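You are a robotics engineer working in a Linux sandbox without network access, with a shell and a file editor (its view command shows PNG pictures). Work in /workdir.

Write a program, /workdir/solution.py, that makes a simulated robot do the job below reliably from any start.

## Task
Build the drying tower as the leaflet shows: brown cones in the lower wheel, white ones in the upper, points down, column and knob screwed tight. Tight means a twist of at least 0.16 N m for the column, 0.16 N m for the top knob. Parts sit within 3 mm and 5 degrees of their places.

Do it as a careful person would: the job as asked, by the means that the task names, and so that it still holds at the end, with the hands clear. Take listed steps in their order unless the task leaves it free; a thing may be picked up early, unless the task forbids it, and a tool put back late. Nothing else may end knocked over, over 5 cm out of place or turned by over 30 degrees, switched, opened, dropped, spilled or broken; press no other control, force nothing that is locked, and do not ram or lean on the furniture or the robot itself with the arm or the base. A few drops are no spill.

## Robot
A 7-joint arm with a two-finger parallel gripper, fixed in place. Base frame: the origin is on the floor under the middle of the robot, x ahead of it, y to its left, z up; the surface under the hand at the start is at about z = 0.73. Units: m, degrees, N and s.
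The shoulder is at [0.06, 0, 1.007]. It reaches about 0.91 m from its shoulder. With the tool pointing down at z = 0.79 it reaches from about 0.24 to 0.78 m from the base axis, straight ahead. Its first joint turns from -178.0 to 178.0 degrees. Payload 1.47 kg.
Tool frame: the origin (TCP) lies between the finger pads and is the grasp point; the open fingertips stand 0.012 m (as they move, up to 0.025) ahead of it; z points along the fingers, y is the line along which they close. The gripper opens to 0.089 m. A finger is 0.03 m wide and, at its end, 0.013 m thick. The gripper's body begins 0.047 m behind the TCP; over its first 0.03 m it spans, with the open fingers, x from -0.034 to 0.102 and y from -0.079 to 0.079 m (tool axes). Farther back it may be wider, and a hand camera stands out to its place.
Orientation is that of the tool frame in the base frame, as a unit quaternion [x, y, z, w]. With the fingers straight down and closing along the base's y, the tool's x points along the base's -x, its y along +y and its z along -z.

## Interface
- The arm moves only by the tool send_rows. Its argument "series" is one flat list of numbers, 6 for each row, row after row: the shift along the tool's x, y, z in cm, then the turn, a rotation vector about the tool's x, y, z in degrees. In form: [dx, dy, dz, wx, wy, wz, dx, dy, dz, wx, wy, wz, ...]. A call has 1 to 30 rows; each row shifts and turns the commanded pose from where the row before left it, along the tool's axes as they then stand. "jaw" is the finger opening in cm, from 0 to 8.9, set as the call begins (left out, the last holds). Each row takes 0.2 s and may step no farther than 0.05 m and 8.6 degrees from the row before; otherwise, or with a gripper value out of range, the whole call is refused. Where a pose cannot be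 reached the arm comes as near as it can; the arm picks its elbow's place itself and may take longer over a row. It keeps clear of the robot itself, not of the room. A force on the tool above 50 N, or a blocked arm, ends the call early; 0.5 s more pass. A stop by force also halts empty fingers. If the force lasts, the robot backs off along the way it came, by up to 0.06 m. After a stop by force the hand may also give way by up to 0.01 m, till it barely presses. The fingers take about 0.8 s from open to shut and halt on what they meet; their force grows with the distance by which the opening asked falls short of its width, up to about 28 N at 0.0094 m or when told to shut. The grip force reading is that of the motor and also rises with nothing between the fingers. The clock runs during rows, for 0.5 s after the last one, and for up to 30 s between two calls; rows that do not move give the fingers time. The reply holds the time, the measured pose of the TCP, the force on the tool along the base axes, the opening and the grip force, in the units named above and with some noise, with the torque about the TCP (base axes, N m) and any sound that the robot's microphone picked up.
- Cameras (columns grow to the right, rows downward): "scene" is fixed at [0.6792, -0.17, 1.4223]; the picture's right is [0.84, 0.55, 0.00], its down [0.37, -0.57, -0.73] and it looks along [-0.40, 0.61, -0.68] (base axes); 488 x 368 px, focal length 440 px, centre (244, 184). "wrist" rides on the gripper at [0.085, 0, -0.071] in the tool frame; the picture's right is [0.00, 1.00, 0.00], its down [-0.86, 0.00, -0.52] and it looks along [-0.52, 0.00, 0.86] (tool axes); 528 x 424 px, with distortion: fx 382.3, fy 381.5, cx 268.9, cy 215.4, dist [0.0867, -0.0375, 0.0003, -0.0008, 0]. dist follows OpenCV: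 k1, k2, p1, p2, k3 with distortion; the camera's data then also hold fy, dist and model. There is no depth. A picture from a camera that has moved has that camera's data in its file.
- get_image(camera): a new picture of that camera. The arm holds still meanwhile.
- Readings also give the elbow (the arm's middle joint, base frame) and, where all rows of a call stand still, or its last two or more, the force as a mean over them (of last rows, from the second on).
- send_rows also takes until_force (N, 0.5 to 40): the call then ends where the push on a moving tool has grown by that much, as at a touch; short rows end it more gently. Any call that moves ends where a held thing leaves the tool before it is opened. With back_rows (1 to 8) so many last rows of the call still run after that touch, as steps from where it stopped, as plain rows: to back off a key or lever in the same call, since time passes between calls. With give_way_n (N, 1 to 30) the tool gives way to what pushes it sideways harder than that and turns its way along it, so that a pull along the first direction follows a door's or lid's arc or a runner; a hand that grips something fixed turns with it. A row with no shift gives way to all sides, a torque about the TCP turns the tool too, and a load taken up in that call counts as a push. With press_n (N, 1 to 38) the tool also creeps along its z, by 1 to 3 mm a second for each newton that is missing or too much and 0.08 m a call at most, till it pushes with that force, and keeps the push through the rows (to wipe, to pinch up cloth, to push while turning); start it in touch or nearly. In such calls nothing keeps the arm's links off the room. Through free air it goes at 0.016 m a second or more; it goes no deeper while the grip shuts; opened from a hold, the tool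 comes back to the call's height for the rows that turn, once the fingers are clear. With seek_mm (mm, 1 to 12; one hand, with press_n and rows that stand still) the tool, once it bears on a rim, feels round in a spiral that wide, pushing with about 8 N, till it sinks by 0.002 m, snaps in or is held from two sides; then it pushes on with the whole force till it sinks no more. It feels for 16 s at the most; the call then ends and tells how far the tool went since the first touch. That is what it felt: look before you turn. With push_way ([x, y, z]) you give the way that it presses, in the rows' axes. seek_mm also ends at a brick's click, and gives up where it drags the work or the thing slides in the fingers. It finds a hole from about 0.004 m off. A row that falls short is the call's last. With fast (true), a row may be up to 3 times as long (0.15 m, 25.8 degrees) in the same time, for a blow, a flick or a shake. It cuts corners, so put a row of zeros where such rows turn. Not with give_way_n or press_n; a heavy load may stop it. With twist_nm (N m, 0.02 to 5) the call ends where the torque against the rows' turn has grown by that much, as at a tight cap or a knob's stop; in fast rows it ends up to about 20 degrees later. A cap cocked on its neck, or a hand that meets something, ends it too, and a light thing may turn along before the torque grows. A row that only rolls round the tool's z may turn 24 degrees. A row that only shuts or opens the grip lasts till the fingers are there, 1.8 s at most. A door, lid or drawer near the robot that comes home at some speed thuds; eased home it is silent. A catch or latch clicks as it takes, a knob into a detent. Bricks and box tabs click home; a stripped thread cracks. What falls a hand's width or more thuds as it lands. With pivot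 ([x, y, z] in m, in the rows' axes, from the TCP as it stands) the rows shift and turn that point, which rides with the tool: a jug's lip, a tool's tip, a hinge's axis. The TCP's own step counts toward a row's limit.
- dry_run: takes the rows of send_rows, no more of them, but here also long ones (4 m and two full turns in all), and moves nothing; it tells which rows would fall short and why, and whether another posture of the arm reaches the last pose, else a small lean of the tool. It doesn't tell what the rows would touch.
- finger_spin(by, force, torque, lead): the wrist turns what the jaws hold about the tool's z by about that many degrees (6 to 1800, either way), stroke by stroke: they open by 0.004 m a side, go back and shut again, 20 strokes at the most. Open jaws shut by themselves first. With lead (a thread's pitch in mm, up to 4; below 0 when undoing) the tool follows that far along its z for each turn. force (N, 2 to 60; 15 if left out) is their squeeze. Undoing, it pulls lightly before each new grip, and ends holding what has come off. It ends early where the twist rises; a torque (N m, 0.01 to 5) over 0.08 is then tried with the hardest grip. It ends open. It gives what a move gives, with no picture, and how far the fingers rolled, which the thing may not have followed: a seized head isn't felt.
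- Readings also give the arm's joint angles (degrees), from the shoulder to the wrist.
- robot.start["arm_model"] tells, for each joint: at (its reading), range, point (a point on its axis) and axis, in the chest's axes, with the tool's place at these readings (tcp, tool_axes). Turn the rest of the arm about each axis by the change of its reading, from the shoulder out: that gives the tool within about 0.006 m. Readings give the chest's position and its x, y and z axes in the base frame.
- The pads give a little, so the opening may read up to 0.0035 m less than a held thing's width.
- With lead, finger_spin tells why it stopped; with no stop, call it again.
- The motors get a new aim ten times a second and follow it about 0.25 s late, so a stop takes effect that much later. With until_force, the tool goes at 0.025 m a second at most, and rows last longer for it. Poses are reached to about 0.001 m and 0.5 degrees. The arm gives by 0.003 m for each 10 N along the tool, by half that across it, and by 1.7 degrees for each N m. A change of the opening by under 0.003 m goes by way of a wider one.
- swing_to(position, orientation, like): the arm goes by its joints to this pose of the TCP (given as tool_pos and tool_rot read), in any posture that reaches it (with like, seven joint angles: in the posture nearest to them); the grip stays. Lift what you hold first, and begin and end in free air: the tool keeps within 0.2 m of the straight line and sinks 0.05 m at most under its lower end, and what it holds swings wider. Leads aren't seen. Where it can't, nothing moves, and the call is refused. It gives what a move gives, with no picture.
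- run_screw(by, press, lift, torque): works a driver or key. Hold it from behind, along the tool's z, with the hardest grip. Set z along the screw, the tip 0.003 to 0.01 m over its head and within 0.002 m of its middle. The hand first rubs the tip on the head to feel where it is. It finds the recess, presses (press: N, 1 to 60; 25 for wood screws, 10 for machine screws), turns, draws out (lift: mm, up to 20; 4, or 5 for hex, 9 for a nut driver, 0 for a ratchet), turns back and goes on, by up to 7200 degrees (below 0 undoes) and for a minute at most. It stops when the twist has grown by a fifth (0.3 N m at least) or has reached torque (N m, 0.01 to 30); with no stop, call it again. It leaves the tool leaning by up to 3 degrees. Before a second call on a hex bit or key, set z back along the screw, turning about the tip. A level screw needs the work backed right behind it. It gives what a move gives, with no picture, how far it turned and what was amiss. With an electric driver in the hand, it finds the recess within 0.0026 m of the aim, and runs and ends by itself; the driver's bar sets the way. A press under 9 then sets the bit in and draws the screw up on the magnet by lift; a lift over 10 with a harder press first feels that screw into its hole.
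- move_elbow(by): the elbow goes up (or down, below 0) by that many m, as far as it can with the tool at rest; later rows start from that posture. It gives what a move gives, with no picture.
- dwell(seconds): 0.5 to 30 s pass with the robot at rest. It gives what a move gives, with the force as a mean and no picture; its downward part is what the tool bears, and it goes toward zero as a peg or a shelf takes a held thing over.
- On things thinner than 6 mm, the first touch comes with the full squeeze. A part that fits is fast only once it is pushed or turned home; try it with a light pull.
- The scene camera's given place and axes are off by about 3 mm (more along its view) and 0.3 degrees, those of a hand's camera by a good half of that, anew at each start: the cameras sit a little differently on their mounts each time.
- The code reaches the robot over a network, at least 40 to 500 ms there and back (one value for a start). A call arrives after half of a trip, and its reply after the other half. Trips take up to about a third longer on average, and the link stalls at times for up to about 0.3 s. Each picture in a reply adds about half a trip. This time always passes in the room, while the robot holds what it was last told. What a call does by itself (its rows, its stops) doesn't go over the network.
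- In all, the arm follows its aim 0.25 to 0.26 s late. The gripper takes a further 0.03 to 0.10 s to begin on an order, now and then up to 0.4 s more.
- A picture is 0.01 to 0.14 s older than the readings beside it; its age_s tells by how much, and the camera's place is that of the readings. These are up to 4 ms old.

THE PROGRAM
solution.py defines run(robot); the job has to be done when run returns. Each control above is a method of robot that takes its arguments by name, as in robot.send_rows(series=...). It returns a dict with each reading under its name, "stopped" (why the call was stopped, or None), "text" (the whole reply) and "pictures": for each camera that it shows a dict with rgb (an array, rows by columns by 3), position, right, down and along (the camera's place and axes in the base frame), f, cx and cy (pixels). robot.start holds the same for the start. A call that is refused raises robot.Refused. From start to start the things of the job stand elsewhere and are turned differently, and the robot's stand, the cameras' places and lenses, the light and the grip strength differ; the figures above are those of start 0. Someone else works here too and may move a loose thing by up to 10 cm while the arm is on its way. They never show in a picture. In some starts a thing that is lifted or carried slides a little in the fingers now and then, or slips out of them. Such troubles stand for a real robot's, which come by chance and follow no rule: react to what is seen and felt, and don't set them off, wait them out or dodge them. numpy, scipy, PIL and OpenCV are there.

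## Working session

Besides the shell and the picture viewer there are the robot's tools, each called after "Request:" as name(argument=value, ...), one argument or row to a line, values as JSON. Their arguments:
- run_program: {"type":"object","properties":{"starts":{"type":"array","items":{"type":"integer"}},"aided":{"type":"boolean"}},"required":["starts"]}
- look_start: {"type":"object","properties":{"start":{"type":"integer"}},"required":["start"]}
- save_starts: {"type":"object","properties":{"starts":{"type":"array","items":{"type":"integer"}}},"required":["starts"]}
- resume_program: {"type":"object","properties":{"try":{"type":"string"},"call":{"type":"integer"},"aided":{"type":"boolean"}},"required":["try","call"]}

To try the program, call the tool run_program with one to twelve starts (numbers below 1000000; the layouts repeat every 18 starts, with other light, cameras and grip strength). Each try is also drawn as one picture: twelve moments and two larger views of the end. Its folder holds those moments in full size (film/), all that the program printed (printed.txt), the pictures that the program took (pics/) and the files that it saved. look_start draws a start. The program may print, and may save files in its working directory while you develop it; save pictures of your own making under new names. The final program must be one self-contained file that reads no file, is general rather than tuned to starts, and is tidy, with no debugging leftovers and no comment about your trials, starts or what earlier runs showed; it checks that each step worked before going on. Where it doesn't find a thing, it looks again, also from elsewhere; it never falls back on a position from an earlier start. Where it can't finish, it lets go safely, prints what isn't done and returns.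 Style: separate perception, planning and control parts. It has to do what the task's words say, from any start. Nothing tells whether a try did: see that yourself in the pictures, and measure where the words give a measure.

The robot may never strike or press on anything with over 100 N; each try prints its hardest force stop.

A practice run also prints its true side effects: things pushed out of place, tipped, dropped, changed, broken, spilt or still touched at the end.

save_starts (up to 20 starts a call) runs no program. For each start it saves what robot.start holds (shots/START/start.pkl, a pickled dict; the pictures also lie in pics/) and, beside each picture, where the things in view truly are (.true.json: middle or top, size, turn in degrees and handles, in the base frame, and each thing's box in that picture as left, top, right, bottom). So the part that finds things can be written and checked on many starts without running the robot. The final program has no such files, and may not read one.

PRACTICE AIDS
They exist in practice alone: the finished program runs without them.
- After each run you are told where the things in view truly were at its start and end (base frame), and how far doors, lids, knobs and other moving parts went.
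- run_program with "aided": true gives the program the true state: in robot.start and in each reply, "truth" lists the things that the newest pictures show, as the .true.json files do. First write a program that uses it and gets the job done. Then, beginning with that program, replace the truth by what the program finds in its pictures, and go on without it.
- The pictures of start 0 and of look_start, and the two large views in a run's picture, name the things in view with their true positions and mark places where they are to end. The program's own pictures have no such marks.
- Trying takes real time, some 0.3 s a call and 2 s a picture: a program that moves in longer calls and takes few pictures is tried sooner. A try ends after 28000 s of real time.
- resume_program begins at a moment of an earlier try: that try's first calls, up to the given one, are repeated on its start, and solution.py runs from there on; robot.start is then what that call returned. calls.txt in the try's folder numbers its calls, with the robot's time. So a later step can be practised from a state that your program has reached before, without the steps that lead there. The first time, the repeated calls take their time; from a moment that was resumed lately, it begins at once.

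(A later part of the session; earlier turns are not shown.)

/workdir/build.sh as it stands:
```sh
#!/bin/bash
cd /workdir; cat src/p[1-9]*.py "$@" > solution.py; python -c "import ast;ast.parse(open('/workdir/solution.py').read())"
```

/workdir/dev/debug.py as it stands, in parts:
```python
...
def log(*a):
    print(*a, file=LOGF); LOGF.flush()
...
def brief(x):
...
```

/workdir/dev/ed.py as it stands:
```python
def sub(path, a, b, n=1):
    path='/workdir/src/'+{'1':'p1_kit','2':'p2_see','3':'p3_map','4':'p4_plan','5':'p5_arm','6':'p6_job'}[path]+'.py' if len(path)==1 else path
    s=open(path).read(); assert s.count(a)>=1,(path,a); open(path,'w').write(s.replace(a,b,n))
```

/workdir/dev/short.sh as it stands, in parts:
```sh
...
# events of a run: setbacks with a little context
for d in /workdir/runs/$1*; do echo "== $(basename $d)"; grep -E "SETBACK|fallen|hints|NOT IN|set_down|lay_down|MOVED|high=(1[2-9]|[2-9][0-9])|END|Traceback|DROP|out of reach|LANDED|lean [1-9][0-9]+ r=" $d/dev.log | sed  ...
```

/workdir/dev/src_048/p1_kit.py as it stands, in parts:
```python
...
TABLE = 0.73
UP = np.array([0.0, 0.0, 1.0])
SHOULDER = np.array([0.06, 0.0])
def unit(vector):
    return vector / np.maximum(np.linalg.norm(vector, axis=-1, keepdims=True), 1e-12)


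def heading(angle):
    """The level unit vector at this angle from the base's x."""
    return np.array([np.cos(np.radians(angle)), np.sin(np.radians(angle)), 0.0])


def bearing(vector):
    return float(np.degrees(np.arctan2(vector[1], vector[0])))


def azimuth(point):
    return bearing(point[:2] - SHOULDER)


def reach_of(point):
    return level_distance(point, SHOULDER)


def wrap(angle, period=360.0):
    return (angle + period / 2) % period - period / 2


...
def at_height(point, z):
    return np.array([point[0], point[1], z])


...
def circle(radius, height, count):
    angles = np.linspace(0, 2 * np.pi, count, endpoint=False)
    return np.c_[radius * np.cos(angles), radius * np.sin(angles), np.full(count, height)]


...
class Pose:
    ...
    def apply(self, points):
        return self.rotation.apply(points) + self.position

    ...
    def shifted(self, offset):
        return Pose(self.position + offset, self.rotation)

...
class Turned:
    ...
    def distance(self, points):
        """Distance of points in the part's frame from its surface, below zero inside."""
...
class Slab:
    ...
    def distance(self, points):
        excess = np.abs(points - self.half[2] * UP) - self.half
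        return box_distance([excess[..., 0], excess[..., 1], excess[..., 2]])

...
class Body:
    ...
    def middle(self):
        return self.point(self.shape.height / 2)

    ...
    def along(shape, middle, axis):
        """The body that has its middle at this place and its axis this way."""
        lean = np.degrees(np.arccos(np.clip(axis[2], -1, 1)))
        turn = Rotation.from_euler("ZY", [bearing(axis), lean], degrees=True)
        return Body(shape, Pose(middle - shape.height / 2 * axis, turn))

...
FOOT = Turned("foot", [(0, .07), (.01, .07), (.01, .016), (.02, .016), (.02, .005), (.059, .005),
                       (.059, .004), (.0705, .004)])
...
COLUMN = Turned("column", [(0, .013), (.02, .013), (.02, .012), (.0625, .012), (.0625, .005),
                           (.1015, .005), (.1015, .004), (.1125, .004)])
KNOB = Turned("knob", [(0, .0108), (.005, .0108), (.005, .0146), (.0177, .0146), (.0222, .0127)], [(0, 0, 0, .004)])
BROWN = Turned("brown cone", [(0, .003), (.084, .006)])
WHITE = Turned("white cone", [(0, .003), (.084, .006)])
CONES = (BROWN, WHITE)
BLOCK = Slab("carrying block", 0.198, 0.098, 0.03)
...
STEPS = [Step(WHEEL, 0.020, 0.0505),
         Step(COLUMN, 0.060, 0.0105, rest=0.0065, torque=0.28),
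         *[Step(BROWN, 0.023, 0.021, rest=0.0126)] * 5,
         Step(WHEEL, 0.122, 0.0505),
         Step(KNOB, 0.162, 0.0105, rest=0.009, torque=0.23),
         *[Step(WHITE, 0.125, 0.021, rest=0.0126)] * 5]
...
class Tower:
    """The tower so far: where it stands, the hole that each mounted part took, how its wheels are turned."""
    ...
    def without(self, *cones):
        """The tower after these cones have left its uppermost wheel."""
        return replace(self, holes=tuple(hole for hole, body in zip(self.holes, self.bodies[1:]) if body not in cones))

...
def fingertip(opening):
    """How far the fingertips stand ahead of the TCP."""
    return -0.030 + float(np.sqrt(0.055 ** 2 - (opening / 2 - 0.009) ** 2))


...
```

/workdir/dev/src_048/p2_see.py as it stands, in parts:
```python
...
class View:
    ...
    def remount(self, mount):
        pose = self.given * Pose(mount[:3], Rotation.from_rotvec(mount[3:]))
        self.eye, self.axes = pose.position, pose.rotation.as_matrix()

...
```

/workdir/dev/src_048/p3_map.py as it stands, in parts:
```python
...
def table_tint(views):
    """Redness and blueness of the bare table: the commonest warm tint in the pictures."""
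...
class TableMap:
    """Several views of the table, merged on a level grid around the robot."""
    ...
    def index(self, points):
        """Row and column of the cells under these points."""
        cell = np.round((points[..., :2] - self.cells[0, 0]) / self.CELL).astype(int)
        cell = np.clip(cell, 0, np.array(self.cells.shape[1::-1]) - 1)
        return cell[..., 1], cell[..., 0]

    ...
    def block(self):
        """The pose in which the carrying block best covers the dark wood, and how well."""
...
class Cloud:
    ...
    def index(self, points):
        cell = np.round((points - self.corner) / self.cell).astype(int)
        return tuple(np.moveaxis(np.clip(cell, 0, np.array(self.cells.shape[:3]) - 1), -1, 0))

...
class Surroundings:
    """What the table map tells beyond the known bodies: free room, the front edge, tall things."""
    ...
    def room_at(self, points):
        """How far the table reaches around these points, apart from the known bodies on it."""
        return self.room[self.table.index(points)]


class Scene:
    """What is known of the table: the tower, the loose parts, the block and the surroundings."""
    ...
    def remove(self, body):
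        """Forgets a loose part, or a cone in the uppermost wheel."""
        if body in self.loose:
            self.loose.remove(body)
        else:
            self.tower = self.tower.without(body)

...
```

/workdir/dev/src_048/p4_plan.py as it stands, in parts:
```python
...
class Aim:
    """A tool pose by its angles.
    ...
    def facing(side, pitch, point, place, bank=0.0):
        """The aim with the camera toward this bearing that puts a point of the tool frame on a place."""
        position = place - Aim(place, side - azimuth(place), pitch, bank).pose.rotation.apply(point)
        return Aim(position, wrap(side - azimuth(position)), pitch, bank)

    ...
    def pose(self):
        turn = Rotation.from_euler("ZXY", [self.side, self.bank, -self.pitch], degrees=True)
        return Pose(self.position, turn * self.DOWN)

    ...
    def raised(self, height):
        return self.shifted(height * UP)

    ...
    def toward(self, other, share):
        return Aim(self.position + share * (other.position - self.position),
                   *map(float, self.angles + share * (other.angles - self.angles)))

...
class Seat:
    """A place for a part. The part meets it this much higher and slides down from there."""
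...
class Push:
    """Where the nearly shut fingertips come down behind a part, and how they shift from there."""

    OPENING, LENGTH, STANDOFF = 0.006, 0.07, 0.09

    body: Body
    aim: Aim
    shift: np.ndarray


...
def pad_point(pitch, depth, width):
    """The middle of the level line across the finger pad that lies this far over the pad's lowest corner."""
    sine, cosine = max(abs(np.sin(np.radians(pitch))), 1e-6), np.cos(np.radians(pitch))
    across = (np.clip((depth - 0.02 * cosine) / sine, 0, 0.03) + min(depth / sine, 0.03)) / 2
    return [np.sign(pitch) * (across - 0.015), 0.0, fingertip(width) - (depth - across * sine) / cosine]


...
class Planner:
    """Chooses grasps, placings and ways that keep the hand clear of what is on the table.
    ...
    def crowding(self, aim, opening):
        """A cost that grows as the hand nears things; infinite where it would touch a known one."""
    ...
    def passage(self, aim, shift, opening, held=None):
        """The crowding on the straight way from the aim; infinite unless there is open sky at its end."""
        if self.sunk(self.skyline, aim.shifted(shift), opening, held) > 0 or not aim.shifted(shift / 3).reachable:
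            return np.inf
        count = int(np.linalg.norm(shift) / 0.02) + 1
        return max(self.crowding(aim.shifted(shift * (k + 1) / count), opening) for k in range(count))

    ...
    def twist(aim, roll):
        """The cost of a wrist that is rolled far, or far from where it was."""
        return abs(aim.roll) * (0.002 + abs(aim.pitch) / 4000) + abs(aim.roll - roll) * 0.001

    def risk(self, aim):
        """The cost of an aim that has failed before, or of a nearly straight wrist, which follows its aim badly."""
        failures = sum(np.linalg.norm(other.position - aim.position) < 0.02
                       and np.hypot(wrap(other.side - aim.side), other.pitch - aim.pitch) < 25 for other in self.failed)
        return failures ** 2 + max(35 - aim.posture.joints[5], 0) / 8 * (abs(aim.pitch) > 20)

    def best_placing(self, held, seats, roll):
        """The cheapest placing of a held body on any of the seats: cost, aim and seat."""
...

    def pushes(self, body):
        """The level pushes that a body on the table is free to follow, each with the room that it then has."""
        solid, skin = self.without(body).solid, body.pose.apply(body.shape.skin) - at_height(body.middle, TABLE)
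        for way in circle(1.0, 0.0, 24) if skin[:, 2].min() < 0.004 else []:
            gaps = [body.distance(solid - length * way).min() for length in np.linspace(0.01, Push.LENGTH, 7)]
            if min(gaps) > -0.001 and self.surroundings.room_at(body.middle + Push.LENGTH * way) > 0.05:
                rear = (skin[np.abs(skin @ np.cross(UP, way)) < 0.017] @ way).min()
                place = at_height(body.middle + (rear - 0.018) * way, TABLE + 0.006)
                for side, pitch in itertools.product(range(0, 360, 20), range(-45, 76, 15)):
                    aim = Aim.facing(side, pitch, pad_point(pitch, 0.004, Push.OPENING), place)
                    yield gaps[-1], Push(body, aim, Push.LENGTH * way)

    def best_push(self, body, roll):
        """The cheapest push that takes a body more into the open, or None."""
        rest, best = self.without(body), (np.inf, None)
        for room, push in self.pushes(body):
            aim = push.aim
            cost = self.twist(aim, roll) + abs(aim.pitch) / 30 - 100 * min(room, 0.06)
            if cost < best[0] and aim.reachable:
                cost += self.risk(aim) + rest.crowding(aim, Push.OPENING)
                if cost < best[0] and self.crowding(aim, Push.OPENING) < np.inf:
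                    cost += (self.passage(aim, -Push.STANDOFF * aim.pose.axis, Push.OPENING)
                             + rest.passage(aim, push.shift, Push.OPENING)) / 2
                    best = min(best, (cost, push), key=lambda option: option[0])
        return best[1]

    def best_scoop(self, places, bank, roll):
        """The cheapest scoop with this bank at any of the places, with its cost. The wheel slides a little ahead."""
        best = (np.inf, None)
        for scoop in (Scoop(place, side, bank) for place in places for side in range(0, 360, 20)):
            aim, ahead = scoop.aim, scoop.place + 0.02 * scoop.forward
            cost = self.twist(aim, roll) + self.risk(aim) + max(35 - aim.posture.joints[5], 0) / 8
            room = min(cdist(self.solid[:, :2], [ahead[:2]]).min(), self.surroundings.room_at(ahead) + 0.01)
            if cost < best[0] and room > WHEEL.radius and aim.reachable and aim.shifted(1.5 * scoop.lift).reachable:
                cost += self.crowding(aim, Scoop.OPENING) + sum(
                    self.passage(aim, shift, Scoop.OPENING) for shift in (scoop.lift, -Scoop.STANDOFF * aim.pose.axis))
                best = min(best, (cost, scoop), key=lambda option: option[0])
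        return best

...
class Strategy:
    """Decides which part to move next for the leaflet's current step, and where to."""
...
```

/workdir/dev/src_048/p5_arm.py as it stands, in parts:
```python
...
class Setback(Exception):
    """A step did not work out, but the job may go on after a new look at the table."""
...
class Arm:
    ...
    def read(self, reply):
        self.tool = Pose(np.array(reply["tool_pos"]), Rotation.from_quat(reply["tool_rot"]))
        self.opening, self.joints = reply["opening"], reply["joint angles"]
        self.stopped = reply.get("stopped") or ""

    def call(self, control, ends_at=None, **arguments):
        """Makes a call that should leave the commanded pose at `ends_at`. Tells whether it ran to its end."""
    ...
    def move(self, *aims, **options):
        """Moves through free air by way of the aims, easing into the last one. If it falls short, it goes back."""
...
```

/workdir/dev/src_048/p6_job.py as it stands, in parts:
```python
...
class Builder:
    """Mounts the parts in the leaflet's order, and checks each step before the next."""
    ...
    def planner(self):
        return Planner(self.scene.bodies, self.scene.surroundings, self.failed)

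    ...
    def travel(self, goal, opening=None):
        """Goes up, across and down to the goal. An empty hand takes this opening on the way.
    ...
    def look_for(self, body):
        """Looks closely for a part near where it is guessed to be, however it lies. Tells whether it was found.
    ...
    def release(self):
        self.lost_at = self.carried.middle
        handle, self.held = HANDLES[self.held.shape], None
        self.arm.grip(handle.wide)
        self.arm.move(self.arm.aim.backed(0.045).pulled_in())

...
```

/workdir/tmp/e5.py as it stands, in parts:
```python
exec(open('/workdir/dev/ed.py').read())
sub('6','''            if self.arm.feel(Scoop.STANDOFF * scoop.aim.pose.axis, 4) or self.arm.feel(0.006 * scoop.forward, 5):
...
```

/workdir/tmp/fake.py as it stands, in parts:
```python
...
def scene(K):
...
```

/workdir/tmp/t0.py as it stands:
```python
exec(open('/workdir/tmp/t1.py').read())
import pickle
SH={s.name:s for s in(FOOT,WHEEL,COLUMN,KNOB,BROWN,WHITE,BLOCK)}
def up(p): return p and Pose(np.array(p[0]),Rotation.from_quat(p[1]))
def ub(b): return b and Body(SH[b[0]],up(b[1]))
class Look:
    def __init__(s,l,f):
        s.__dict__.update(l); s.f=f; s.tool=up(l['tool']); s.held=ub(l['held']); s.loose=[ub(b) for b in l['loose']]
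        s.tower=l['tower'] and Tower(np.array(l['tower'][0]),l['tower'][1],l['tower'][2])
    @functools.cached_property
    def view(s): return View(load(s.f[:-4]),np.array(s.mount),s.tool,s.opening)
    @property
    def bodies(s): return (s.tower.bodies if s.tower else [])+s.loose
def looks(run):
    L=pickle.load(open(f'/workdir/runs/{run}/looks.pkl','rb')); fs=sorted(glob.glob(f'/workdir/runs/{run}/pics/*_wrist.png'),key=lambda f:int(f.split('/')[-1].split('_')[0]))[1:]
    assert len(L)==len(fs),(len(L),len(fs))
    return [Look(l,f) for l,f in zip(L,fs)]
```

```bash
cd /workdir && cat > tmp/tight.py <<'EOF'
exec(open('/workdir/tmp/t0.py').read())
import os
if os.environ.get('PATCH'): exec(open(os.environ['PATCH']).read())
def scene_of(run):
    L=looks(run); V=[l.view for l in L if l.tag[-1]=='survey'][:4]
    first=next(l for l in L if l.tag[-1]=='confirm')
    for v in V: v.remount(np.array(first.mount))
    S=Scene(); S.tint=table_tint(V); S.tower=first.tower; S.loose=first.loose
    S.surroundings=Surroundings(TableMap(V,S.tint),S.bodies)
    return S
def staged(S,done,rng):
    holes=[];cb=list(rng.permutation(5));cw=list(rng.permutation(5))
    T=Scene(); T.tint=S.tint; T.surroundings=S.surroundings; T.loose=list(S.loose)
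    for k in range(done+1):
        sh=STEPS[k].shape
        if k<done: holes.append(int(cb.pop()) if sh is BROWN else int(cw.pop()) if sh is WHITE else None)
        T.loose.remove(max((b for b in T.loose if b.shape is sh),key=lambda b:reach_of(b.position)))
    y=azimuth(S.tower.position)
    T.tower=Tower(S.tower.position,tuple(holes),(y,y))
    return T
def case(S,seed):
    rng=np.random.default_rng(seed)
    done=int(rng.choice([1,3,6,8,8,10,13])); sh=STEPS[done].shape; T=staged(S,done,rng)
    tgt=T.tower.bodies[0] if rng.random()<.65 else next(b for b in T.loose if b.shape is BLOCK)
    solid=np.vstack([b.pose.apply(b.shape.skin) for b in T.bodies])
    for _ in range(50):
        a=rng.random()*360; tang=rng.random()<.6
        if sh is KNOB: axis=[UP,-UP,heading(rng.random()*360)][rng.integers(3)]
        else:
            d=a+90 if tgt.shape is FOOT else tgt.pose.yaw+(0 if abs(np.sin(np.radians(a-tgt.pose.yaw)))>.44 else 90)
            axis=heading(d+180*rng.integers(2)+rng.normal()*10 if tang else rng.random()*360)
            if sh in CONES: axis=unit(axis+0.0357*UP)
        gap=rng.uniform(-.001,.006)
        for r in np.arange(.2,.05,-.001):
            b=Body.along(sh,at_height(tgt.position+r*heading(a),TABLE+.05),axis)
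            b=Body(sh,b.pose.shifted(-(b.pose.apply(sh.skin)[:,2].min()-TABLE)*UP))
            if tgt.distance(b.pose.apply(sh.skin)).min()<gap: break
        if b.distance(solid).min()>-.002 and T.surroundings.room_at(b.middle)>.01: break
    T.loose.append(b)
    return T,b,tgt,wrap(a-azimuth(tgt.position))
def solve(T,b):
    P=Planner(T.bodies,T.surroundings); St=Strategy(T,P,0.)
    for way in (St.to_tower,St.aside,St.room_for):
        if way(P,b): return way.__name__
    return 'push' if P.best_push(b,0.) else None
if __name__=='__main__':
    lo,hi=int(sys.argv[1]),int(sys.argv[2]); only=[int(x) for x in sys.argv[3:]]
    SS={}
    for seed in only or range(lo,hi):
        s=141+seed%8
        if s not in SS: SS[s]=scene_of(f'047_start{s}')
        T,b,tgt,a=case(SS[s],seed); t=time.time(); r=solve(T,b)
        print(seed,s,T.tower.done,b.shape.name,tgt.shape.name[:5],f'a={a:.0f} r={reach_of(b.middle):.2f} lean={b.pose.lean:.0f} dir={wrap(bearing(b.pose.axis)-azimuth(b.middle)):.0f}',r,f'{time.time()-t:.0f}s',flush=True)
EOF
(OMP_NUM_THREADS=1 timeout 560 python tmp/tight.py 0 60 > tmp/ta.txt 2>&1 &) ; OMP_NUM_THREADS=1 timeout 560 python tmp/tight.py 60 120 > tmp/tb.txt 2>&1; sleep 5; cat tmp/ta.txt tmp/tb.txt | awk '{print $(NF-1)}' | sort | uniq -c; cat tmp/ta.txt tmp/tb.txt | grep -E "None|Error"
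```

```text
     67 None
     29 aside
      9 push
      5 room_for
     10 to_tower
0 141 10 white cone foot a=-105 r=0.39 lean=88 dir=163 None 4s
2 143 10 white cone foot a=45 r=0.62 lean=88 dir=143 None 8s
4 145 10 white cone foot a=-119 r=0.50 lean=88 dir=143 None 6s
7 148 13 white cone carry a=-26 r=0.72 lean=88 dir=-97 None 8s
8 141 10 white cone foot a=104 r=0.39 lean=88 dir=12 None 5s
10 143 10 white cone foot a=-166 r=0.49 lean=88 dir=101 None 11s
14 147 3 brown cone carry a=-144 r=0.43 lean=88 dir=-104 None 12s
15 148 13 white cone foot a=-152 r=0.53 lean=88 dir=132 None 13s
23 148 1 column carry a=45 r=0.66 lean=90 dir=134 None 6s
24 141 6 brown cone carry a=-13 r=0.64 lean=88 dir=-107 None 8s
26 143 13 white cone foot a=174 r=0.49 lean=88 dir=92 None 13s
28 145 8 knob carry a=-44 r=0.68 lean=180 dir=161 None 34s
29 146 13 white cone foot a=81 r=0.58 lean=88 dir=170 None 6s
30 147 1 column carry a=76 r=0.54 lean=90 dir=-24 None 4s
31 148 8 knob foot a=13 r=0.69 lean=0 dir=-52 None 7s
32 141 13 white cone carry a=-56 r=0.64 lean=88 dir=-97 None 8s
33 142 13 white cone foot a=-92 r=0.28 lean=88 dir=15 None 2s
36 145 6 brown cone foot a=145 r=0.48 lean=88 dir=36 None 6s
38 147 3 brown cone carry a=137 r=0.45 lean=88 dir=80 None 8s
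42 143 1 column carry a=-106 r=0.49 lean=90 dir=-46 None 3s
45 146 13 white cone carry a=178 r=0.47 lean=88 dir=-90 None 7s
46 147 8 knob carry a=142 r=0.44 lean=180 dir=132 None 39s
47 148 1 column foot a=21 r=0.68 lean=90 dir=131 None 6s
48 141 1 column carry a=169 r=0.51 lean=90 dir=-83 None 5s
49 142 1 column foot a=-85 r=0.29 lean=90 dir=-165 None 3s
50 143 10 white cone foot a=91 r=0.57 lean=88 dir=160 None 7s
52 145 13 white cone carry a=117 r=0.54 lean=88 dir=-144 None 6s
53 146 10 white cone carry a=-36 r=0.59 lean=88 dir=74 None 8s
54 147 6 brown cone foot a=161 r=0.34 lean=88 dir=64 None 4s
56 141 6 brown cone foot a=75 r=0.43 lean=88 dir=157 None 2s
57 142 1 column carry a=121 r=0.40 lean=90 dir=175 None 3s
59 144 10 white cone foot a=-71 r=0.43 lean=88 dir=31 None 7s
60 145 3 brown cone carry a=-29 r=0.69 lean=88 dir=56 None 10s
64 141 8 knob carry a=-178 r=0.51 lean=0 dir=-43 None 10s
65 142 3 brown cone foot a=11 r=0.35 lean=88 dir=-80 None 6s
66 143 13 white cone carry a=8 r=0.57 lean=88 dir=-64 None 10s
67 144 10 white cone foot a=50 r=0.45 lean=88 dir=142 None 8s
68 145 8 knob carry a=21 r=0.65 lean=90 dir=-168 None 4s
71 148 13 white cone foot a=22 r=0.67 lean=88 dir=106 None 10s
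72 141 13 white cone foot a=152 r=0.34 lean=88 dir=61 None 5s
73 142 10 white cone foot a=-57 r=0.32 lean=88 dir=-148 None 6s
78 147 10 white cone foot a=37 r=0.48 lean=88 dir=-63 None 13s
80 141 13 white cone carry a=-135 r=0.51 lean=88 dir=84 None 13s
82 143 10 white cone carry a=52 r=0.55 lean=88 dir=109 None 11s
85 146 8 knob carry a=48 r=0.60 lean=90 dir=21 None 10s
86 147 13 white cone carry a=6 r=0.57 lean=88 dir=-117 None 5s
90 143 8 knob carry a=-80 r=0.54 lean=0 dir=-17 None 10s
93 146 13 white cone foot a=-70 r=0.59 lean=88 dir=-152 None 5s
95 148 8 knob carry a=-102 r=0.61 lean=0 dir=-20 None 7s
96 141 10 white cone carry a=-10 r=0.64 lean=88 dir=-75 None 6s
97 142 1 column carry a=29 r=0.51 lean=90 dir=116 None 4s
98 143 6 brown cone foot a=-38 r=0.62 lean=88 dir=59 None 6s
99 144 13 white cone foot a=139 r=0.35 lean=88 dir=-133 None 3s
102 147 8 knob carry a=162 r=0.44 lean=180 dir=136 None 38s
103 148 8 knob carry a=130 r=0.55 lean=180 dir=143 None 36s
104 141 8 knob carry a=-139 r=0.51 lean=180 dir=143 None 40s
105 142 3 brown cone foot a=67 r=0.31 lean=88 dir=-37 None 5s
108 145 1 column foot a=-86 r=0.55 lean=90 dir=9 None 5s
110 147 8 knob carry a=-17 r=0.56 lean=90 dir=-5 None 2s
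111 148 8 knob carry a=61 r=0.65 lean=0 dir=-33 None 9s
112 141 3 brown cone foot a=-116 r=0.38 lean=88 dir=-174 None 5s
113 142 6 brown cone carry a=-164 r=0.39 lean=88 dir=121 None 9s
115 144 8 knob foot a=164 r=0.32 lean=0 dir=-65 None 5s
116 145 3 brown cone foot a=60 r=0.58 lean=88 dir=-36 None 8s
117 146 1 column foot a=5 r=0.64 lean=90 dir=-96 None 5s
118 147 6 brown cone foot a=163 r=0.34 lean=88 dir=74 None 3s
119 148 6 brown cone foot a=152 r=0.54 lean=88 dir=44 None 6s
```

```bash
cd /workdir && cat > tmp/patch1.py <<'EOF'
def _pushes(self, body):
    """The level pushes that a body on the table is free to follow, each with the room that it leads toward."""
    solid, skin = self.without(body).solid, body.pose.apply(body.shape.skin) - at_height(body.middle, TABLE)
    for way in circle(1.0, 0.0, 72) if skin[:, 2].min() < 0.004 else []:
        gaps = np.array([body.distance(solid - length * way).min() for length in np.arange(0.01, 0.18, 0.01)])
        rear = (skin[np.abs(skin @ np.cross(UP, way)) < 0.017] @ way).min()
        place = at_height(body.middle + (rear - 0.018) * way, TABLE + 0.006)
        for steps in (7, 4):
            if gaps[:steps].min() > -0.002 and self.surroundings.room_at(body.middle + steps * 0.01 * way) > 0.05:
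                yield np.clip(gaps[:steps + 10], 0, 0.06)[steps - 1:].mean() * steps / 7, place, steps * 0.01 * way

def _best_push(self, body, roll):
    rest, best = self.without(body), (np.inf, None)
    for room, place, shift in sorted(self.pushes(body), key=lambda option: -option[0]):
        if -100 * room > best[0]: break
        if rest_gap(rest, place) < 0.003: continue
        for turn, pitch, aside in itertools.product(range(0, 360, 30), range(-45, 76, 15), (0, -1, 1)):
            side = bearing(shift) + turn
            point = np.array(pad_point(pitch, 0.004, Push.OPENING))
            lateral = aside * np.cross(UP, unit(shift))
            half = np.array([0.012 if pitch == 0 else 0.004 / abs(np.sin(np.radians(pitch))) / 2, 0.008])
            off = half @ np.abs([np.sin(np.radians(turn)), np.cos(np.radians(turn))])
            aim = Aim.facing(side, pitch, point, place + off * lateral)
            cost = self.twist(aim, roll) + abs(aim.pitch) / 30 - 100 * room + abs(aside)
            if cost < best[0] and aim.reachable:
                cost += self.risk(aim) + rest.crowding(aim, Push.OPENING)
                if cost < best[0] and self.crowding(aim, Push.OPENING) < np.inf:
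                    cost += self.passage(aim, -Push.STANDOFF * aim.pose.axis, Push.OPENING) / 2
                    if cost < best[0]:
                        cost += max(rest.crowding(aim.shifted(shift * k / 4), Push.OPENING) for k in (1, 2, 3, 4)) / 2
                    best = min(best, (cost, Push(body, aim, shift)), key=lambda option: option[0])
    return best[1]
def rest_gap(rest, place): return min(b.distance(place) for b in rest.bodies)
Planner.pushes, Planner.best_push = _pushes, _best_push
EOF
cat > tmp/tight2.py <<'EOF'
exec(open('/workdir/tmp/tight.py').read().split("if __name__")[0])
SS={}
for seed in map(int,sys.argv[1:]):
    s=141+seed%8
    if s not in SS: SS[s]=scene_of(f'047_start{s}')
    T,b,tgt,a=case(SS[s],seed); t=time.time()
    p=Planner(T.bodies,T.surroundings).best_push(b,0.)
    print(seed,s,T.tower.done,b.shape.name,tgt.shape.name[:5],f'a={a:.0f} r={reach_of(b.middle):.2f} lean={b.pose.lean:.0f} dir={wrap(bearing(b.pose.axis)-azimuth(b.middle)):.0f}',
      p and f'way-axis={wrap(bearing(p.shift)-bearing(b.pose.axis)):.0f} L={np.linalg.norm(p.shift):.2f} turn={wrap(p.aim.side-bearing(p.shift)):.0f} pitch={p.aim.pitch}',f'{time.time()-t:.0f}s',flush=True)
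EOF
A=$(grep None tmp/ta.txt | cut -d' ' -f1); B=$(grep None tmp/tb.txt | cut -d' ' -f1); echo $A > tmp/A; echo $B > tmp/B
export OMP_NUM_THREADS=1 PATCH=tmp/patch1.py
(timeout 560 python tmp/tight2.py $A > tmp/tc.txt 2>&1 &) ; timeout 560 python tmp/tight2.py $B > tmp/td.txt 2>&1; sleep 5; cat tmp/tc.txt tmp/td.txt
```

```text
0 141 10 white cone foot a=-105 r=0.39 lean=88 dir=163 None 4s
2 143 10 white cone foot a=45 r=0.62 lean=88 dir=143 way-axis=-7 L=0.04 turn=-60 pitch=-30 13s
4 145 10 white cone foot a=-119 r=0.50 lean=88 dir=143 way-axis=-173 L=0.04 turn=-60 pitch=-30 20s
7 148 13 white cone carry a=-26 r=0.72 lean=88 dir=-97 way-axis=158 L=0.07 turn=-60 pitch=0 16s
8 141 10 white cone foot a=104 r=0.39 lean=88 dir=12 None 7s
10 143 10 white cone foot a=-166 r=0.49 lean=88 dir=101 way-axis=-173 L=0.07 turn=30 pitch=45 26s
14 147 3 brown cone carry a=-144 r=0.43 lean=88 dir=-104 way-axis=-160 L=0.04 turn=120 pitch=0 29s
15 148 13 white cone foot a=-152 r=0.53 lean=88 dir=132 way-axis=-9 L=0.07 turn=120 pitch=-30 32s
23 148 1 column carry a=45 r=0.66 lean=90 dir=134 way-axis=169 L=0.07 turn=90 pitch=0 9s
24 141 6 brown cone carry a=-13 r=0.64 lean=88 dir=-107 way-axis=20 L=0.07 turn=90 pitch=0 9s
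26 143 13 white cone foot a=174 r=0.49 lean=88 dir=92 way-axis=-2 L=0.07 turn=-30 pitch=45 21s
28 145 8 knob carry a=-44 r=0.68 lean=180 dir=161 way-axis=-110 L=0.07 turn=-90 pitch=0 12s
29 146 13 white cone foot a=81 r=0.58 lean=88 dir=170 way-axis=-177 L=0.07 turn=-60 pitch=60 20s
30 147 1 column carry a=76 r=0.54 lean=90 dir=-24 way-axis=-175 L=0.07 turn=120 pitch=60 24s
31 148 8 knob foot a=13 r=0.69 lean=0 dir=-52 None 37s
32 141 13 white cone carry a=-56 r=0.64 lean=88 dir=-97 way-axis=-4 L=0.07 turn=30 pitch=0 54s
33 142 13 white cone foot a=-92 r=0.28 lean=88 dir=15 None 5s
36 145 6 brown cone foot a=145 r=0.48 lean=88 dir=36 way-axis=21 L=0.07 turn=-120 pitch=45 21s
38 147 3 brown cone carry a=137 r=0.45 lean=88 dir=80 way-axis=-18 L=0.07 turn=90 pitch=0 23s
42 143 1 column carry a=-106 r=0.49 lean=90 dir=-46 way-axis=-5 L=0.07 turn=-90 pitch=0 7s
45 146 13 white cone carry a=178 r=0.47 lean=88 dir=-90 way-axis=-5 L=0.07 turn=0 pitch=0 9s
46 147 8 knob carry a=142 r=0.44 lean=180 dir=132 way-axis=-55 L=0.07 turn=-30 pitch=0 14s
47 148 1 column foot a=21 r=0.68 lean=90 dir=131 way-axis=175 L=0.07 turn=120 pitch=0 19s
48 141 1 column carry a=169 r=0.51 lean=90 dir=-83 way-axis=163 L=0.04 turn=120 pitch=0 10s
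49 142 1 column foot a=-85 r=0.29 lean=90 dir=-165 None 2s
50 143 10 white cone foot a=91 r=0.57 lean=88 dir=160 way-axis=-161 L=0.07 turn=-60 pitch=60 30s
52 145 13 white cone carry a=117 r=0.54 lean=88 dir=-144 way-axis=176 L=0.04 turn=-90 pitch=-15 44s
53 146 10 white cone carry a=-36 r=0.59 lean=88 dir=74 way-axis=-165 L=0.07 turn=90 pitch=0 8s
54 147 6 brown cone foot a=161 r=0.34 lean=88 dir=64 None 1s
60 145 3 brown cone carry a=-29 r=0.69 lean=88 dir=56 way-axis=3 L=0.07 turn=-90 pitch=0 22s
64 141 8 knob carry a=-178 r=0.51 lean=0 dir=-43 way-axis=135 L=0.07 turn=-150 pitch=-15 14s
65 142 3 brown cone foot a=11 r=0.35 lean=88 dir=-80 way-axis=-7 L=0.04 turn=90 pitch=0 15s
66 143 13 white cone carry a=8 r=0.57 lean=88 dir=-64 way-axis=-11 L=0.07 turn=30 pitch=0 34s
67 144 10 white cone foot a=50 r=0.45 lean=88 dir=142 way-axis=180 L=0.07 turn=-30 pitch=60 24s
68 145 8 knob carry a=21 r=0.65 lean=90 dir=-168 way-axis=120 L=0.07 turn=-90 pitch=0 9s
71 148 13 white cone foot a=22 r=0.67 lean=88 dir=106 way-axis=-164 L=0.07 turn=-30 pitch=45 24s
72 141 13 white cone foot a=152 r=0.34 lean=88 dir=61 None 1s
73 142 10 white cone foot a=-57 r=0.32 lean=88 dir=-148 None 4s
78 147 10 white cone foot a=37 r=0.48 lean=88 dir=-63 way-axis=13 L=0.07 turn=120 pitch=-30 23s
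80 141 13 white cone carry a=-135 r=0.51 lean=88 dir=84 way-axis=-170 L=0.07 turn=-180 pitch=15 9s
82 143 10 white cone carry a=52 r=0.55 lean=88 dir=109 way-axis=2 L=0.04 turn=-90 pitch=0 8s
85 146 8 knob carry a=48 r=0.60 lean=90 dir=21 way-axis=-99 L=0.07 turn=90 pitch=0 21s
86 147 13 white cone carry a=6 r=0.57 lean=88 dir=-117 way-axis=15 L=0.07 turn=90 pitch=0 2s
90 143 8 knob carry a=-80 r=0.54 lean=0 dir=-17 way-axis=45 L=0.07 turn=-90 pitch=0 14s
93 146 13 white cone foot a=-70 r=0.59 lean=88 dir=-152 None 19s
95 148 8 knob carry a=-102 r=0.61 lean=0 dir=-20 way-axis=-20 L=0.07 turn=-90 pitch=0 11s
96 141 10 white cone carry a=-10 r=0.64 lean=88 dir=-75 way-axis=163 L=0.07 turn=-90 pitch=0 16s
97 142 1 column carry a=29 r=0.51 lean=90 dir=116 way-axis=-8 L=0.07 turn=-90 pitch=0 12s
98 143 6 brown cone foot a=-38 r=0.62 lean=88 dir=59 way-axis=1 L=0.04 turn=-120 pitch=-30 26s
99 144 13 white cone foot a=139 r=0.35 lean=88 dir=-133 way-axis=4 L=0.04 turn=-150 pitch=-30 13s
102 147 8 knob carry a=162 r=0.44 lean=180 dir=136 way-axis=-55 L=0.07 turn=-30 pitch=0 17s
103 148 8 knob carry a=130 r=0.55 lean=180 dir=143 way-axis=-115 L=0.04 turn=90 pitch=0 26s
104 141 8 knob carry a=-139 r=0.51 lean=180 dir=143 way-axis=135 L=0.07 turn=30 pitch=0 12s
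105 142 3 brown cone foot a=67 r=0.31 lean=88 dir=-37 way-axis=-0 L=0.04 turn=30 pitch=-30 12s
108 145 1 column foot a=-86 r=0.55 lean=90 dir=9 way-axis=-3 L=0.07 turn=-90 pitch=15 26s
110 147 8 knob carry a=-17 r=0.56 lean=90 dir=-5 None 4s
111 148 8 knob carry a=61 r=0.65 lean=0 dir=-33 way-axis=-20 L=0.07 turn=90 pitch=0 12s
112 141 3 brown cone foot a=-116 r=0.38 lean=88 dir=-174 way-axis=160 L=0.04 turn=-120 pitch=0 18s
113 142 6 brown cone carry a=-164 r=0.39 lean=88 dir=121 way-axis=-22 L=0.04 turn=-150 pitch=0 23s
115 144 8 knob foot a=164 r=0.32 lean=0 dir=-65 None 5s
116 145 3 brown cone foot a=60 r=0.58 lean=88 dir=-36 way-axis=6 L=0.07 turn=120 pitch=0 14s
117 146 1 column foot a=5 r=0.64 lean=90 dir=-96 way-axis=170 L=0.07 turn=60 pitch=0 17s
118 147 6 brown cone foot a=163 r=0.34 lean=88 dir=74 None 1s
119 148 6 brown cone foot a=152 r=0.54 lean=88 dir=44 way-axis=11 L=0.07 turn=-120 pitch=45 21s
```

```bash
cd /workdir && cat > tmp/patch2.py <<'EOF'
BANKS=eval(os.environ.get('BANKS','(0,)'))
def _pushes(self, body):
    """The level shifts that a body on the table is free to follow, each with a cost and a place behind the body."""
    solid, skin = self.without(body).solid, body.pose.apply(body.shape.skin) - at_height(body.middle, TABLE)
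    for way in circle(1.0, 0.0, 72) if skin[:, 2].min() < 0.004 else []:
        gaps = np.array([body.distance(solid - cm / 100 * way).min() for cm in range(1, 18)])
        left = np.cross(UP, way)
        behind = at_height(body.middle + ((skin[np.abs(skin @ left) < 0.017] @ way).min() - 0.018) * way, TABLE + 0.002)
        for cm, aside in itertools.product((7, 4), (0.0, -0.006, 0.006, -0.012, 0.012)):
            shift, place = cm / 100 * way, behind + aside * left
            if (gaps[:cm].min() > -0.002 and self.surroundings.room_at(body.middle + shift) > 0.05
                    and cdist(solid, [place + 0.004 * UP]).min() > 0.006):
                yield 100 * abs(aside) - 14 * cm * np.clip(gaps[cm - 1:cm + 10], 0, 0.06).mean(), place, shift

@functools.cache
def lowest(pitch, bank):
    tips = np.array([(x, y, fingertip(Push.OPENING)) for x in np.linspace(-.015, .015, 11) for y in np.linspace(-.011, .011, 9)])
    turn = Aim(at_height(SHOULDER, 1) + [.5, 0, 0], 0, pitch, bank).pose.rotation
    z = turn.apply(tips)[:, 2]
    c = tips[z < z.min() + 0.004].mean(axis=0)
    return c + turn.inv().apply([0, 0, z.min() - turn.apply(c)[2]])

def _best_push(self, body, roll):
    rest, best, skin = self.without(body), (np.inf, None), body.pose.apply(body.shape.skin)
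    for base, place, shift in sorted(self.pushes(body), key=lambda option: option[0]):
        for turn, pitch, bank in itertools.product(range(0, 360, 30), range(-45, 76, 15), BANKS):
            cost = base + abs(pitch) / 30 + abs(bank) / 20
            if cost >= best[0]: continue
            aim = Aim.facing(bearing(shift) + turn, pitch, lowest(pitch, bank), place, bank)
            cost += self.twist(aim, roll)
            if cost < best[0] and aim.reachable:
                cost += self.risk(aim) + rest.crowding(aim, Push.OPENING)
                swept = np.vstack([skin - shift * share for share in np.linspace(0.1, 0.7, 7)])
                if cost < best[0] and self.gaps(swept, aim, Push.OPENING).min() < -0.0025 and self.crowding(aim, Push.OPENING) < np.inf:
                    cost += self.passage(aim, -Push.STANDOFF * aim.pose.axis, Push.OPENING) / 2
                    if cost < best[0]:
                        cost += max(rest.crowding(aim.shifted(shift * k / 4), Push.OPENING) for k in (1, 2, 3, 4)) / 2
                    best = min(best, (cost, Push(body, aim, shift)), key=lambda option: option[0])
    return best[1]
Planner.pushes, Planner.best_push = _pushes, _best_push
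EOF
sed -i 's/pitch={p.aim.pitch}/pitch={p.aim.pitch} bank={p.aim.bank}/' tmp/tight2.py
N=$(cat tmp/tc.txt tmp/td.txt | grep None | cut -d' ' -f1); echo $N
export OMP_NUM_THREADS=1 PATCH=tmp/patch2.py
(timeout 560 python tmp/tight2.py $N 2 4 7 10 14 15 23 26 28 32 > tmp/te.txt 2>&1 &) ; BANKS="(0,-30,30)" timeout 560 python tmp/tight2.py $N 2 4 10 > tmp/tf.txt 2>&1; sleep 5; cat tmp/te.txt; echo; cat tmp/tf.txt
```

```text
0 8 31 33 49 54 72 73 93 110 115 118
0 141 10 white cone foot a=-105 r=0.39 lean=88 dir=163 way-axis=179 L=0.04 turn=-60 pitch=-30 bank=0 7s
8 141 10 white cone foot a=104 r=0.39 lean=88 dir=12 None 12s
31 148 8 knob foot a=13 r=0.69 lean=0 dir=-52 None 68s
33 142 13 white cone foot a=-92 r=0.28 lean=88 dir=15 None 5s
49 142 1 column foot a=-85 r=0.29 lean=90 dir=-165 None 2s
54 147 6 brown cone foot a=161 r=0.34 lean=88 dir=64 None 2s
72 141 13 white cone foot a=152 r=0.34 lean=88 dir=61 None 1s
73 142 10 white cone foot a=-57 r=0.32 lean=88 dir=-148 way-axis=175 L=0.04 turn=-90 pitch=-30 bank=0 6s
93 146 13 white cone foot a=-70 r=0.59 lean=88 dir=-152 way-axis=173 L=0.07 turn=-60 pitch=-30 bank=0 24s
110 147 8 knob carry a=-17 r=0.56 lean=90 dir=-5 None 3s
115 144 8 knob foot a=164 r=0.32 lean=0 dir=-65 None 7s
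118 147 6 brown cone foot a=163 r=0.34 lean=88 dir=74 None 1s
2 143 10 white cone foot a=45 r=0.62 lean=88 dir=143 way-axis=-172 L=0.07 turn=-30 pitch=60 bank=0 23s
4 145 10 white cone foot a=-119 r=0.50 lean=88 dir=143 way-axis=177 L=0.04 turn=90 pitch=45 bank=0 31s
7 148 13 white cone carry a=-26 r=0.72 lean=88 dir=-97 way-axis=153 L=0.07 turn=0 pitch=0 bank=0 47s
10 143 10 white cone foot a=-166 r=0.49 lean=88 dir=101 way-axis=-173 L=0.04 turn=120 pitch=45 bank=0 39s
14 147 3 brown cone carry a=-144 r=0.43 lean=88 dir=-104 way-axis=-150 L=0.07 turn=-30 pitch=60 bank=0 50s
15 148 13 white cone foot a=-152 r=0.53 lean=88 dir=132 way-axis=11 L=0.07 turn=-30 pitch=45 bank=0 29s
23 148 1 column carry a=45 r=0.66 lean=90 dir=134 way-axis=169 L=0.07 turn=90 pitch=0 bank=0 44s
26 143 13 white cone foot a=174 r=0.49 lean=88 dir=92 way-axis=8 L=0.07 turn=-30 pitch=45 bank=0 18s

0 141 10 white cone foot a=-105 r=0.39 lean=88 dir=163 way-axis=179 L=0.04 turn=-60 pitch=-30 bank=0 18s
8 141 10 white cone foot a=104 r=0.39 lean=88 dir=12 None 45s
31 148 8 knob foot a=13 r=0.69 lean=0 dir=-52 way-axis=-5 L=0.07 turn=60 pitch=0 bank=-30 94s
33 142 13 white cone foot a=-92 r=0.28 lean=88 dir=15 None 14s
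49 142 1 column foot a=-85 r=0.29 lean=90 dir=-165 None 3s
54 147 6 brown cone foot a=161 r=0.34 lean=88 dir=64 None 1s
72 141 13 white cone foot a=152 r=0.34 lean=88 dir=61 None 1s
73 142 10 white cone foot a=-57 r=0.32 lean=88 dir=-148 way-axis=175 L=0.04 turn=-90 pitch=-30 bank=0 20s
93 146 13 white cone foot a=-70 r=0.59 lean=88 dir=-152 way-axis=173 L=0.07 turn=-60 pitch=-30 bank=0 40s
110 147 8 knob carry a=-17 r=0.56 lean=90 dir=-5 way-axis=-85 L=0.07 turn=150 pitch=30 bank=30 8s
115 144 8 knob foot a=164 r=0.32 lean=0 dir=-65 way-axis=-35 L=0.07 turn=-120 pitch=-30 bank=30 17s
118 147 6 brown cone foot a=163 r=0.34 lean=88 dir=74 None 1s
2 143 10 white cone foot a=45 r=0.62 lean=88 dir=143 way-axis=-172 L=0.07 turn=-30 pitch=60 bank=0 38s
4 145 10 white cone foot a=-119 r=0.50 lean=88 dir=143 way-axis=177 L=0.04 turn=90 pitch=45 bank=0 49s
10 143 10 white cone foot a=-166 r=0.49 lean=88 dir=101 way-axis=-173 L=0.04 turn=120 pitch=45 bank=0 71s
```

```bash
cd /workdir && python - <<'EOF'
exec(open('/workdir/dev/ed.py').read())
s=open('/workdir/src/p4_plan.py').read()
a=s.index('    def pushes(self, body):'); b=s.index('    def best_scoop(')
new='''    def pushes(self, body):
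        """The level shifts that a body on the table is free to follow, each with a cost and a place behind the body.

        It is cheap to push toward the open and toward the middle of the arm's reach, and in line with the body's middle.
        """
        solid, skin = self.without(body).solid, body.pose.apply(body.shape.skin) - at_height(body.middle, TABLE)
        for way in circle(1.0, 0.0, 72) if skin[:, 2].min() < 0.004 else []:
            gaps = np.array([body.distance(solid - cm / 100 * way).min() for cm in range(1, 18)])
            left = np.cross(UP, way)
            rear = (skin[np.abs(skin @ left) < 0.017] @ way).min()
            for cm, aside in itertools.product((7, 4), np.linspace(-0.012, 0.012, 5)):
                shift = cm / 100 * way
                place = at_height(body.middle + (rear - 0.018) * way + aside * left, TABLE + 0.006)
                free = gaps[:cm].min() > -0.002 and cdist(solid, [place]).min() > 0.006
                if free and self.surroundings.room_at(body.middle + shift) > 0.05:
                    gain = 14 * cm * np.clip(gaps[cm - 1:cm + 10], 0, 0.06).mean()
                    yield 100 * abs(aside) + 5 * abs(reach_of(body.middle + shift) - 0.5) - gain, place, shift

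    def best_push(self, body, roll):
        """The cheapest push that meets a body well and takes it more into the open, or None."""
        rest, best, opening = self.without(body), (np.inf, None), Push.OPENING
        for least, place, shift in sorted(self.pushes(body), key=lambda option: option[0]):
            swept = np.vstack([body.pose.apply(body.shape.skin) - shift * share for share in np.linspace(0.1, 0.7, 7)])
            for turn, pitch in itertools.product(range(0, 360, 30), range(-45, 76, 15)) if least < best[0] else ():
                aim = Aim.facing(bearing(shift) + turn, pitch, pad_point(pitch, 0.004, opening), place)
                cost = least + self.twist(aim, roll) + abs(pitch) / 30
                if cost < best[0] and aim.reachable and self.gaps(swept, aim, opening).min() < -0.0025:
                    cost += self.risk(aim) + rest.crowding(aim, opening)
                    if cost < best[0] and self.crowding(aim, opening) < np.inf:
                        cost += (self.passage(aim, -Push.STANDOFF * aim.pose.axis, opening)
                                 + max(rest.crowding(aim.shifted(shift * k / 4), opening) for k in (1, 2, 3, 4))) / 2
                        best = min(best, (cost, Push(body, aim, shift)), key=lambda option: option[0])
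        return best[1]

'''
s=s[:a]+new+s[b:]
s=s.replace("    OPENING, LENGTH, STANDOFF = 0.006, 0.07, 0.09\n","    OPENING, STANDOFF = 0.006, 0.09\n")
open('/workdir/src/p4_plan.py','w').write(s)
EOF
grep -n "Push.LENGTH" src/*.py; awk 'length>120' src/*.py
cat > dev/tights.py <<'EOF'


SEED = 1
def sabotage(B):
    import random
    rng = random.Random(int(abs(B.middle) * 1000) + int(SPY.start['pictures']['wrist']['rgb'].sum()) % 1000 + SEED)
    when = {rng.choice([2, 4, 6]), 8, rng.choice([9, 11, 13])} | ({1} if rng.random() < .5 else set())
    mount, push = Builder.mount, Builder.push
    def push2(s, p):
        log(f'  PUSH {brief(p.body)} {brief(p.aim)} turn={wrap(p.aim.side - bearing(p.shift)):.0f} way-axis={wrap(bearing(p.shift) - bearing(p.body.pose.axis)):.0f} L={np.linalg.norm(p.shift):.2f}')
        n = len(s.failed)
        try: return push(s, p)
        finally: log('  PUSHED', 'stopped' if len(s.failed) > n else 'free')
    Builder.push = push2
    def mount2(s, step):
        if s.scene.tower.done not in when: return mount(s, step)
        when.remove(s.scene.tower.done); sh = step.shape
        P = s.planner; block = next(b for b in s.scene.loose if b.shape is BLOCK)
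        for _ in range(300):
            foot = rng.random() < .55; a = rng.random() * 360
            if foot: n = heading(a); wall = s.scene.tower.position + .07 * n; off = .085
            else:
                k = rng.choice([0, 1, 1, 2, 3, 3]); n = heading(block.pose.yaw + 90 * k); t = np.cross(UP, n)
                wall = block.position + n * BLOCK.half[k % 2] + t * rng.uniform(-.6, .6) * BLOCK.half[1 - k % 2]; off = .05
            t = np.cross(UP, n) * rng.choice([-1, 1]); spot = wall + off * n
            lean = 0 if sh is KNOB else 30
            base = spot - t * (0 if sh is KNOB else sh.height / 2)
            if s.scene.surroundings.room_at(spot) < .07 or not .36 < reach_of(spot) < .7 or min(b.distance(spot + .008 * UP) for b in s.scene.bodies) < .045: continue
            pose = Body.along(sh, np.zeros(3), np.cos(np.radians(lean)) * UP + np.sin(np.radians(lean)) * t).pose
            seat = Seat(Pose(at_height(base, TABLE + .003 + (.007 if sh is COLUMN else 0)), pose.rotation))
            _, aim, _ = P.best_placing(s.held, [seat], s.arm.aim.roll)
            if aim: break
        else:
            return mount(s, step)
        s.travel(aim.raised(.015)); s.arm.move(aim); s.release(); s.arm.call('dwell', s.arm.commanded, seconds=1.5)
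        log(f'  DROP {sh.name} for {"foot" if foot else "block"} a={wrap(bearing(n) - azimuth(wall)):.0f}')
        if s.look_for(Body.along(sh, spot + .01 * UP, t if lean else UP)):
            body = s.scene.loose[-1]; rest = s.planner.without(body); tgt = s.scene.tower.bodies[0] if foot else block
            way = unit(at_height(tgt.position - body.middle, 0)) if foot else -n
            skin = body.pose.apply(sh.skin)
            L = next((l for l in np.arange(0, .15, .001) if tgt.distance(skin + l * way).min() < .002), None)
            if L is not None:
                rel = skin - body.middle; rear = (rel[np.abs(rel @ np.cross(UP, way)) < .017] @ way).min()
                place = at_height(body.middle + (rear - .022) * way, TABLE + .006); best = None
                for extra in (.011, .007, .003, -.004):
                    shift = way * (L + extra)
                    for pitch, turn in itertools.product((0, 15, -15, 30, -30, 45, -45, 60), (90, -90, 0, 180, 60, -60, 120, -120)):
                        am = Aim.facing(bearing(way) + turn, pitch, pad_point(pitch, .004, .006), place)
                        if am.reachable and am.shifted(shift).reachable and s.planner.crowding(am, .006) < 9 and rest.crowding(am.shifted(shift), .006) < 3 and s.planner.passage(am, -.09 * am.pose.axis, .006) < 9:
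                            best = Push(body, am, shift); break
                    if best: break
                if best:
                    push(s, best); body = s.scene.loose[-1]
                    log(f'  LANDED {brief(body)} gap {tgt.distance(body.pose.apply(sh.skin)).min() * 1e3:.1f}')
                    return
        raise Setback('deliberate drop')
    Builder.mount = mount2
EOF
sed -i 's/|LANDED|/|LANDED|PUSH|/' dev/short.sh; ./build.sh dev/debug.py dev/tights.py
```

```text
        It is cheap to push toward the open and toward the middle of the arm's reach, and in line with the body's middle.
```

```bash
cd /workdir && python - <<'EOF'
exec(open('/workdir/dev/ed.py').read())
sub('4',"It is cheap to push toward the open and toward the middle of the arm's reach, and in line with the body's middle.","It is cheap to push toward the open, toward the middle of the arm's reach, and in line with the body.")
EOF
./build.sh dev/debug.py dev/tights.py
```

```text
(no output)
```

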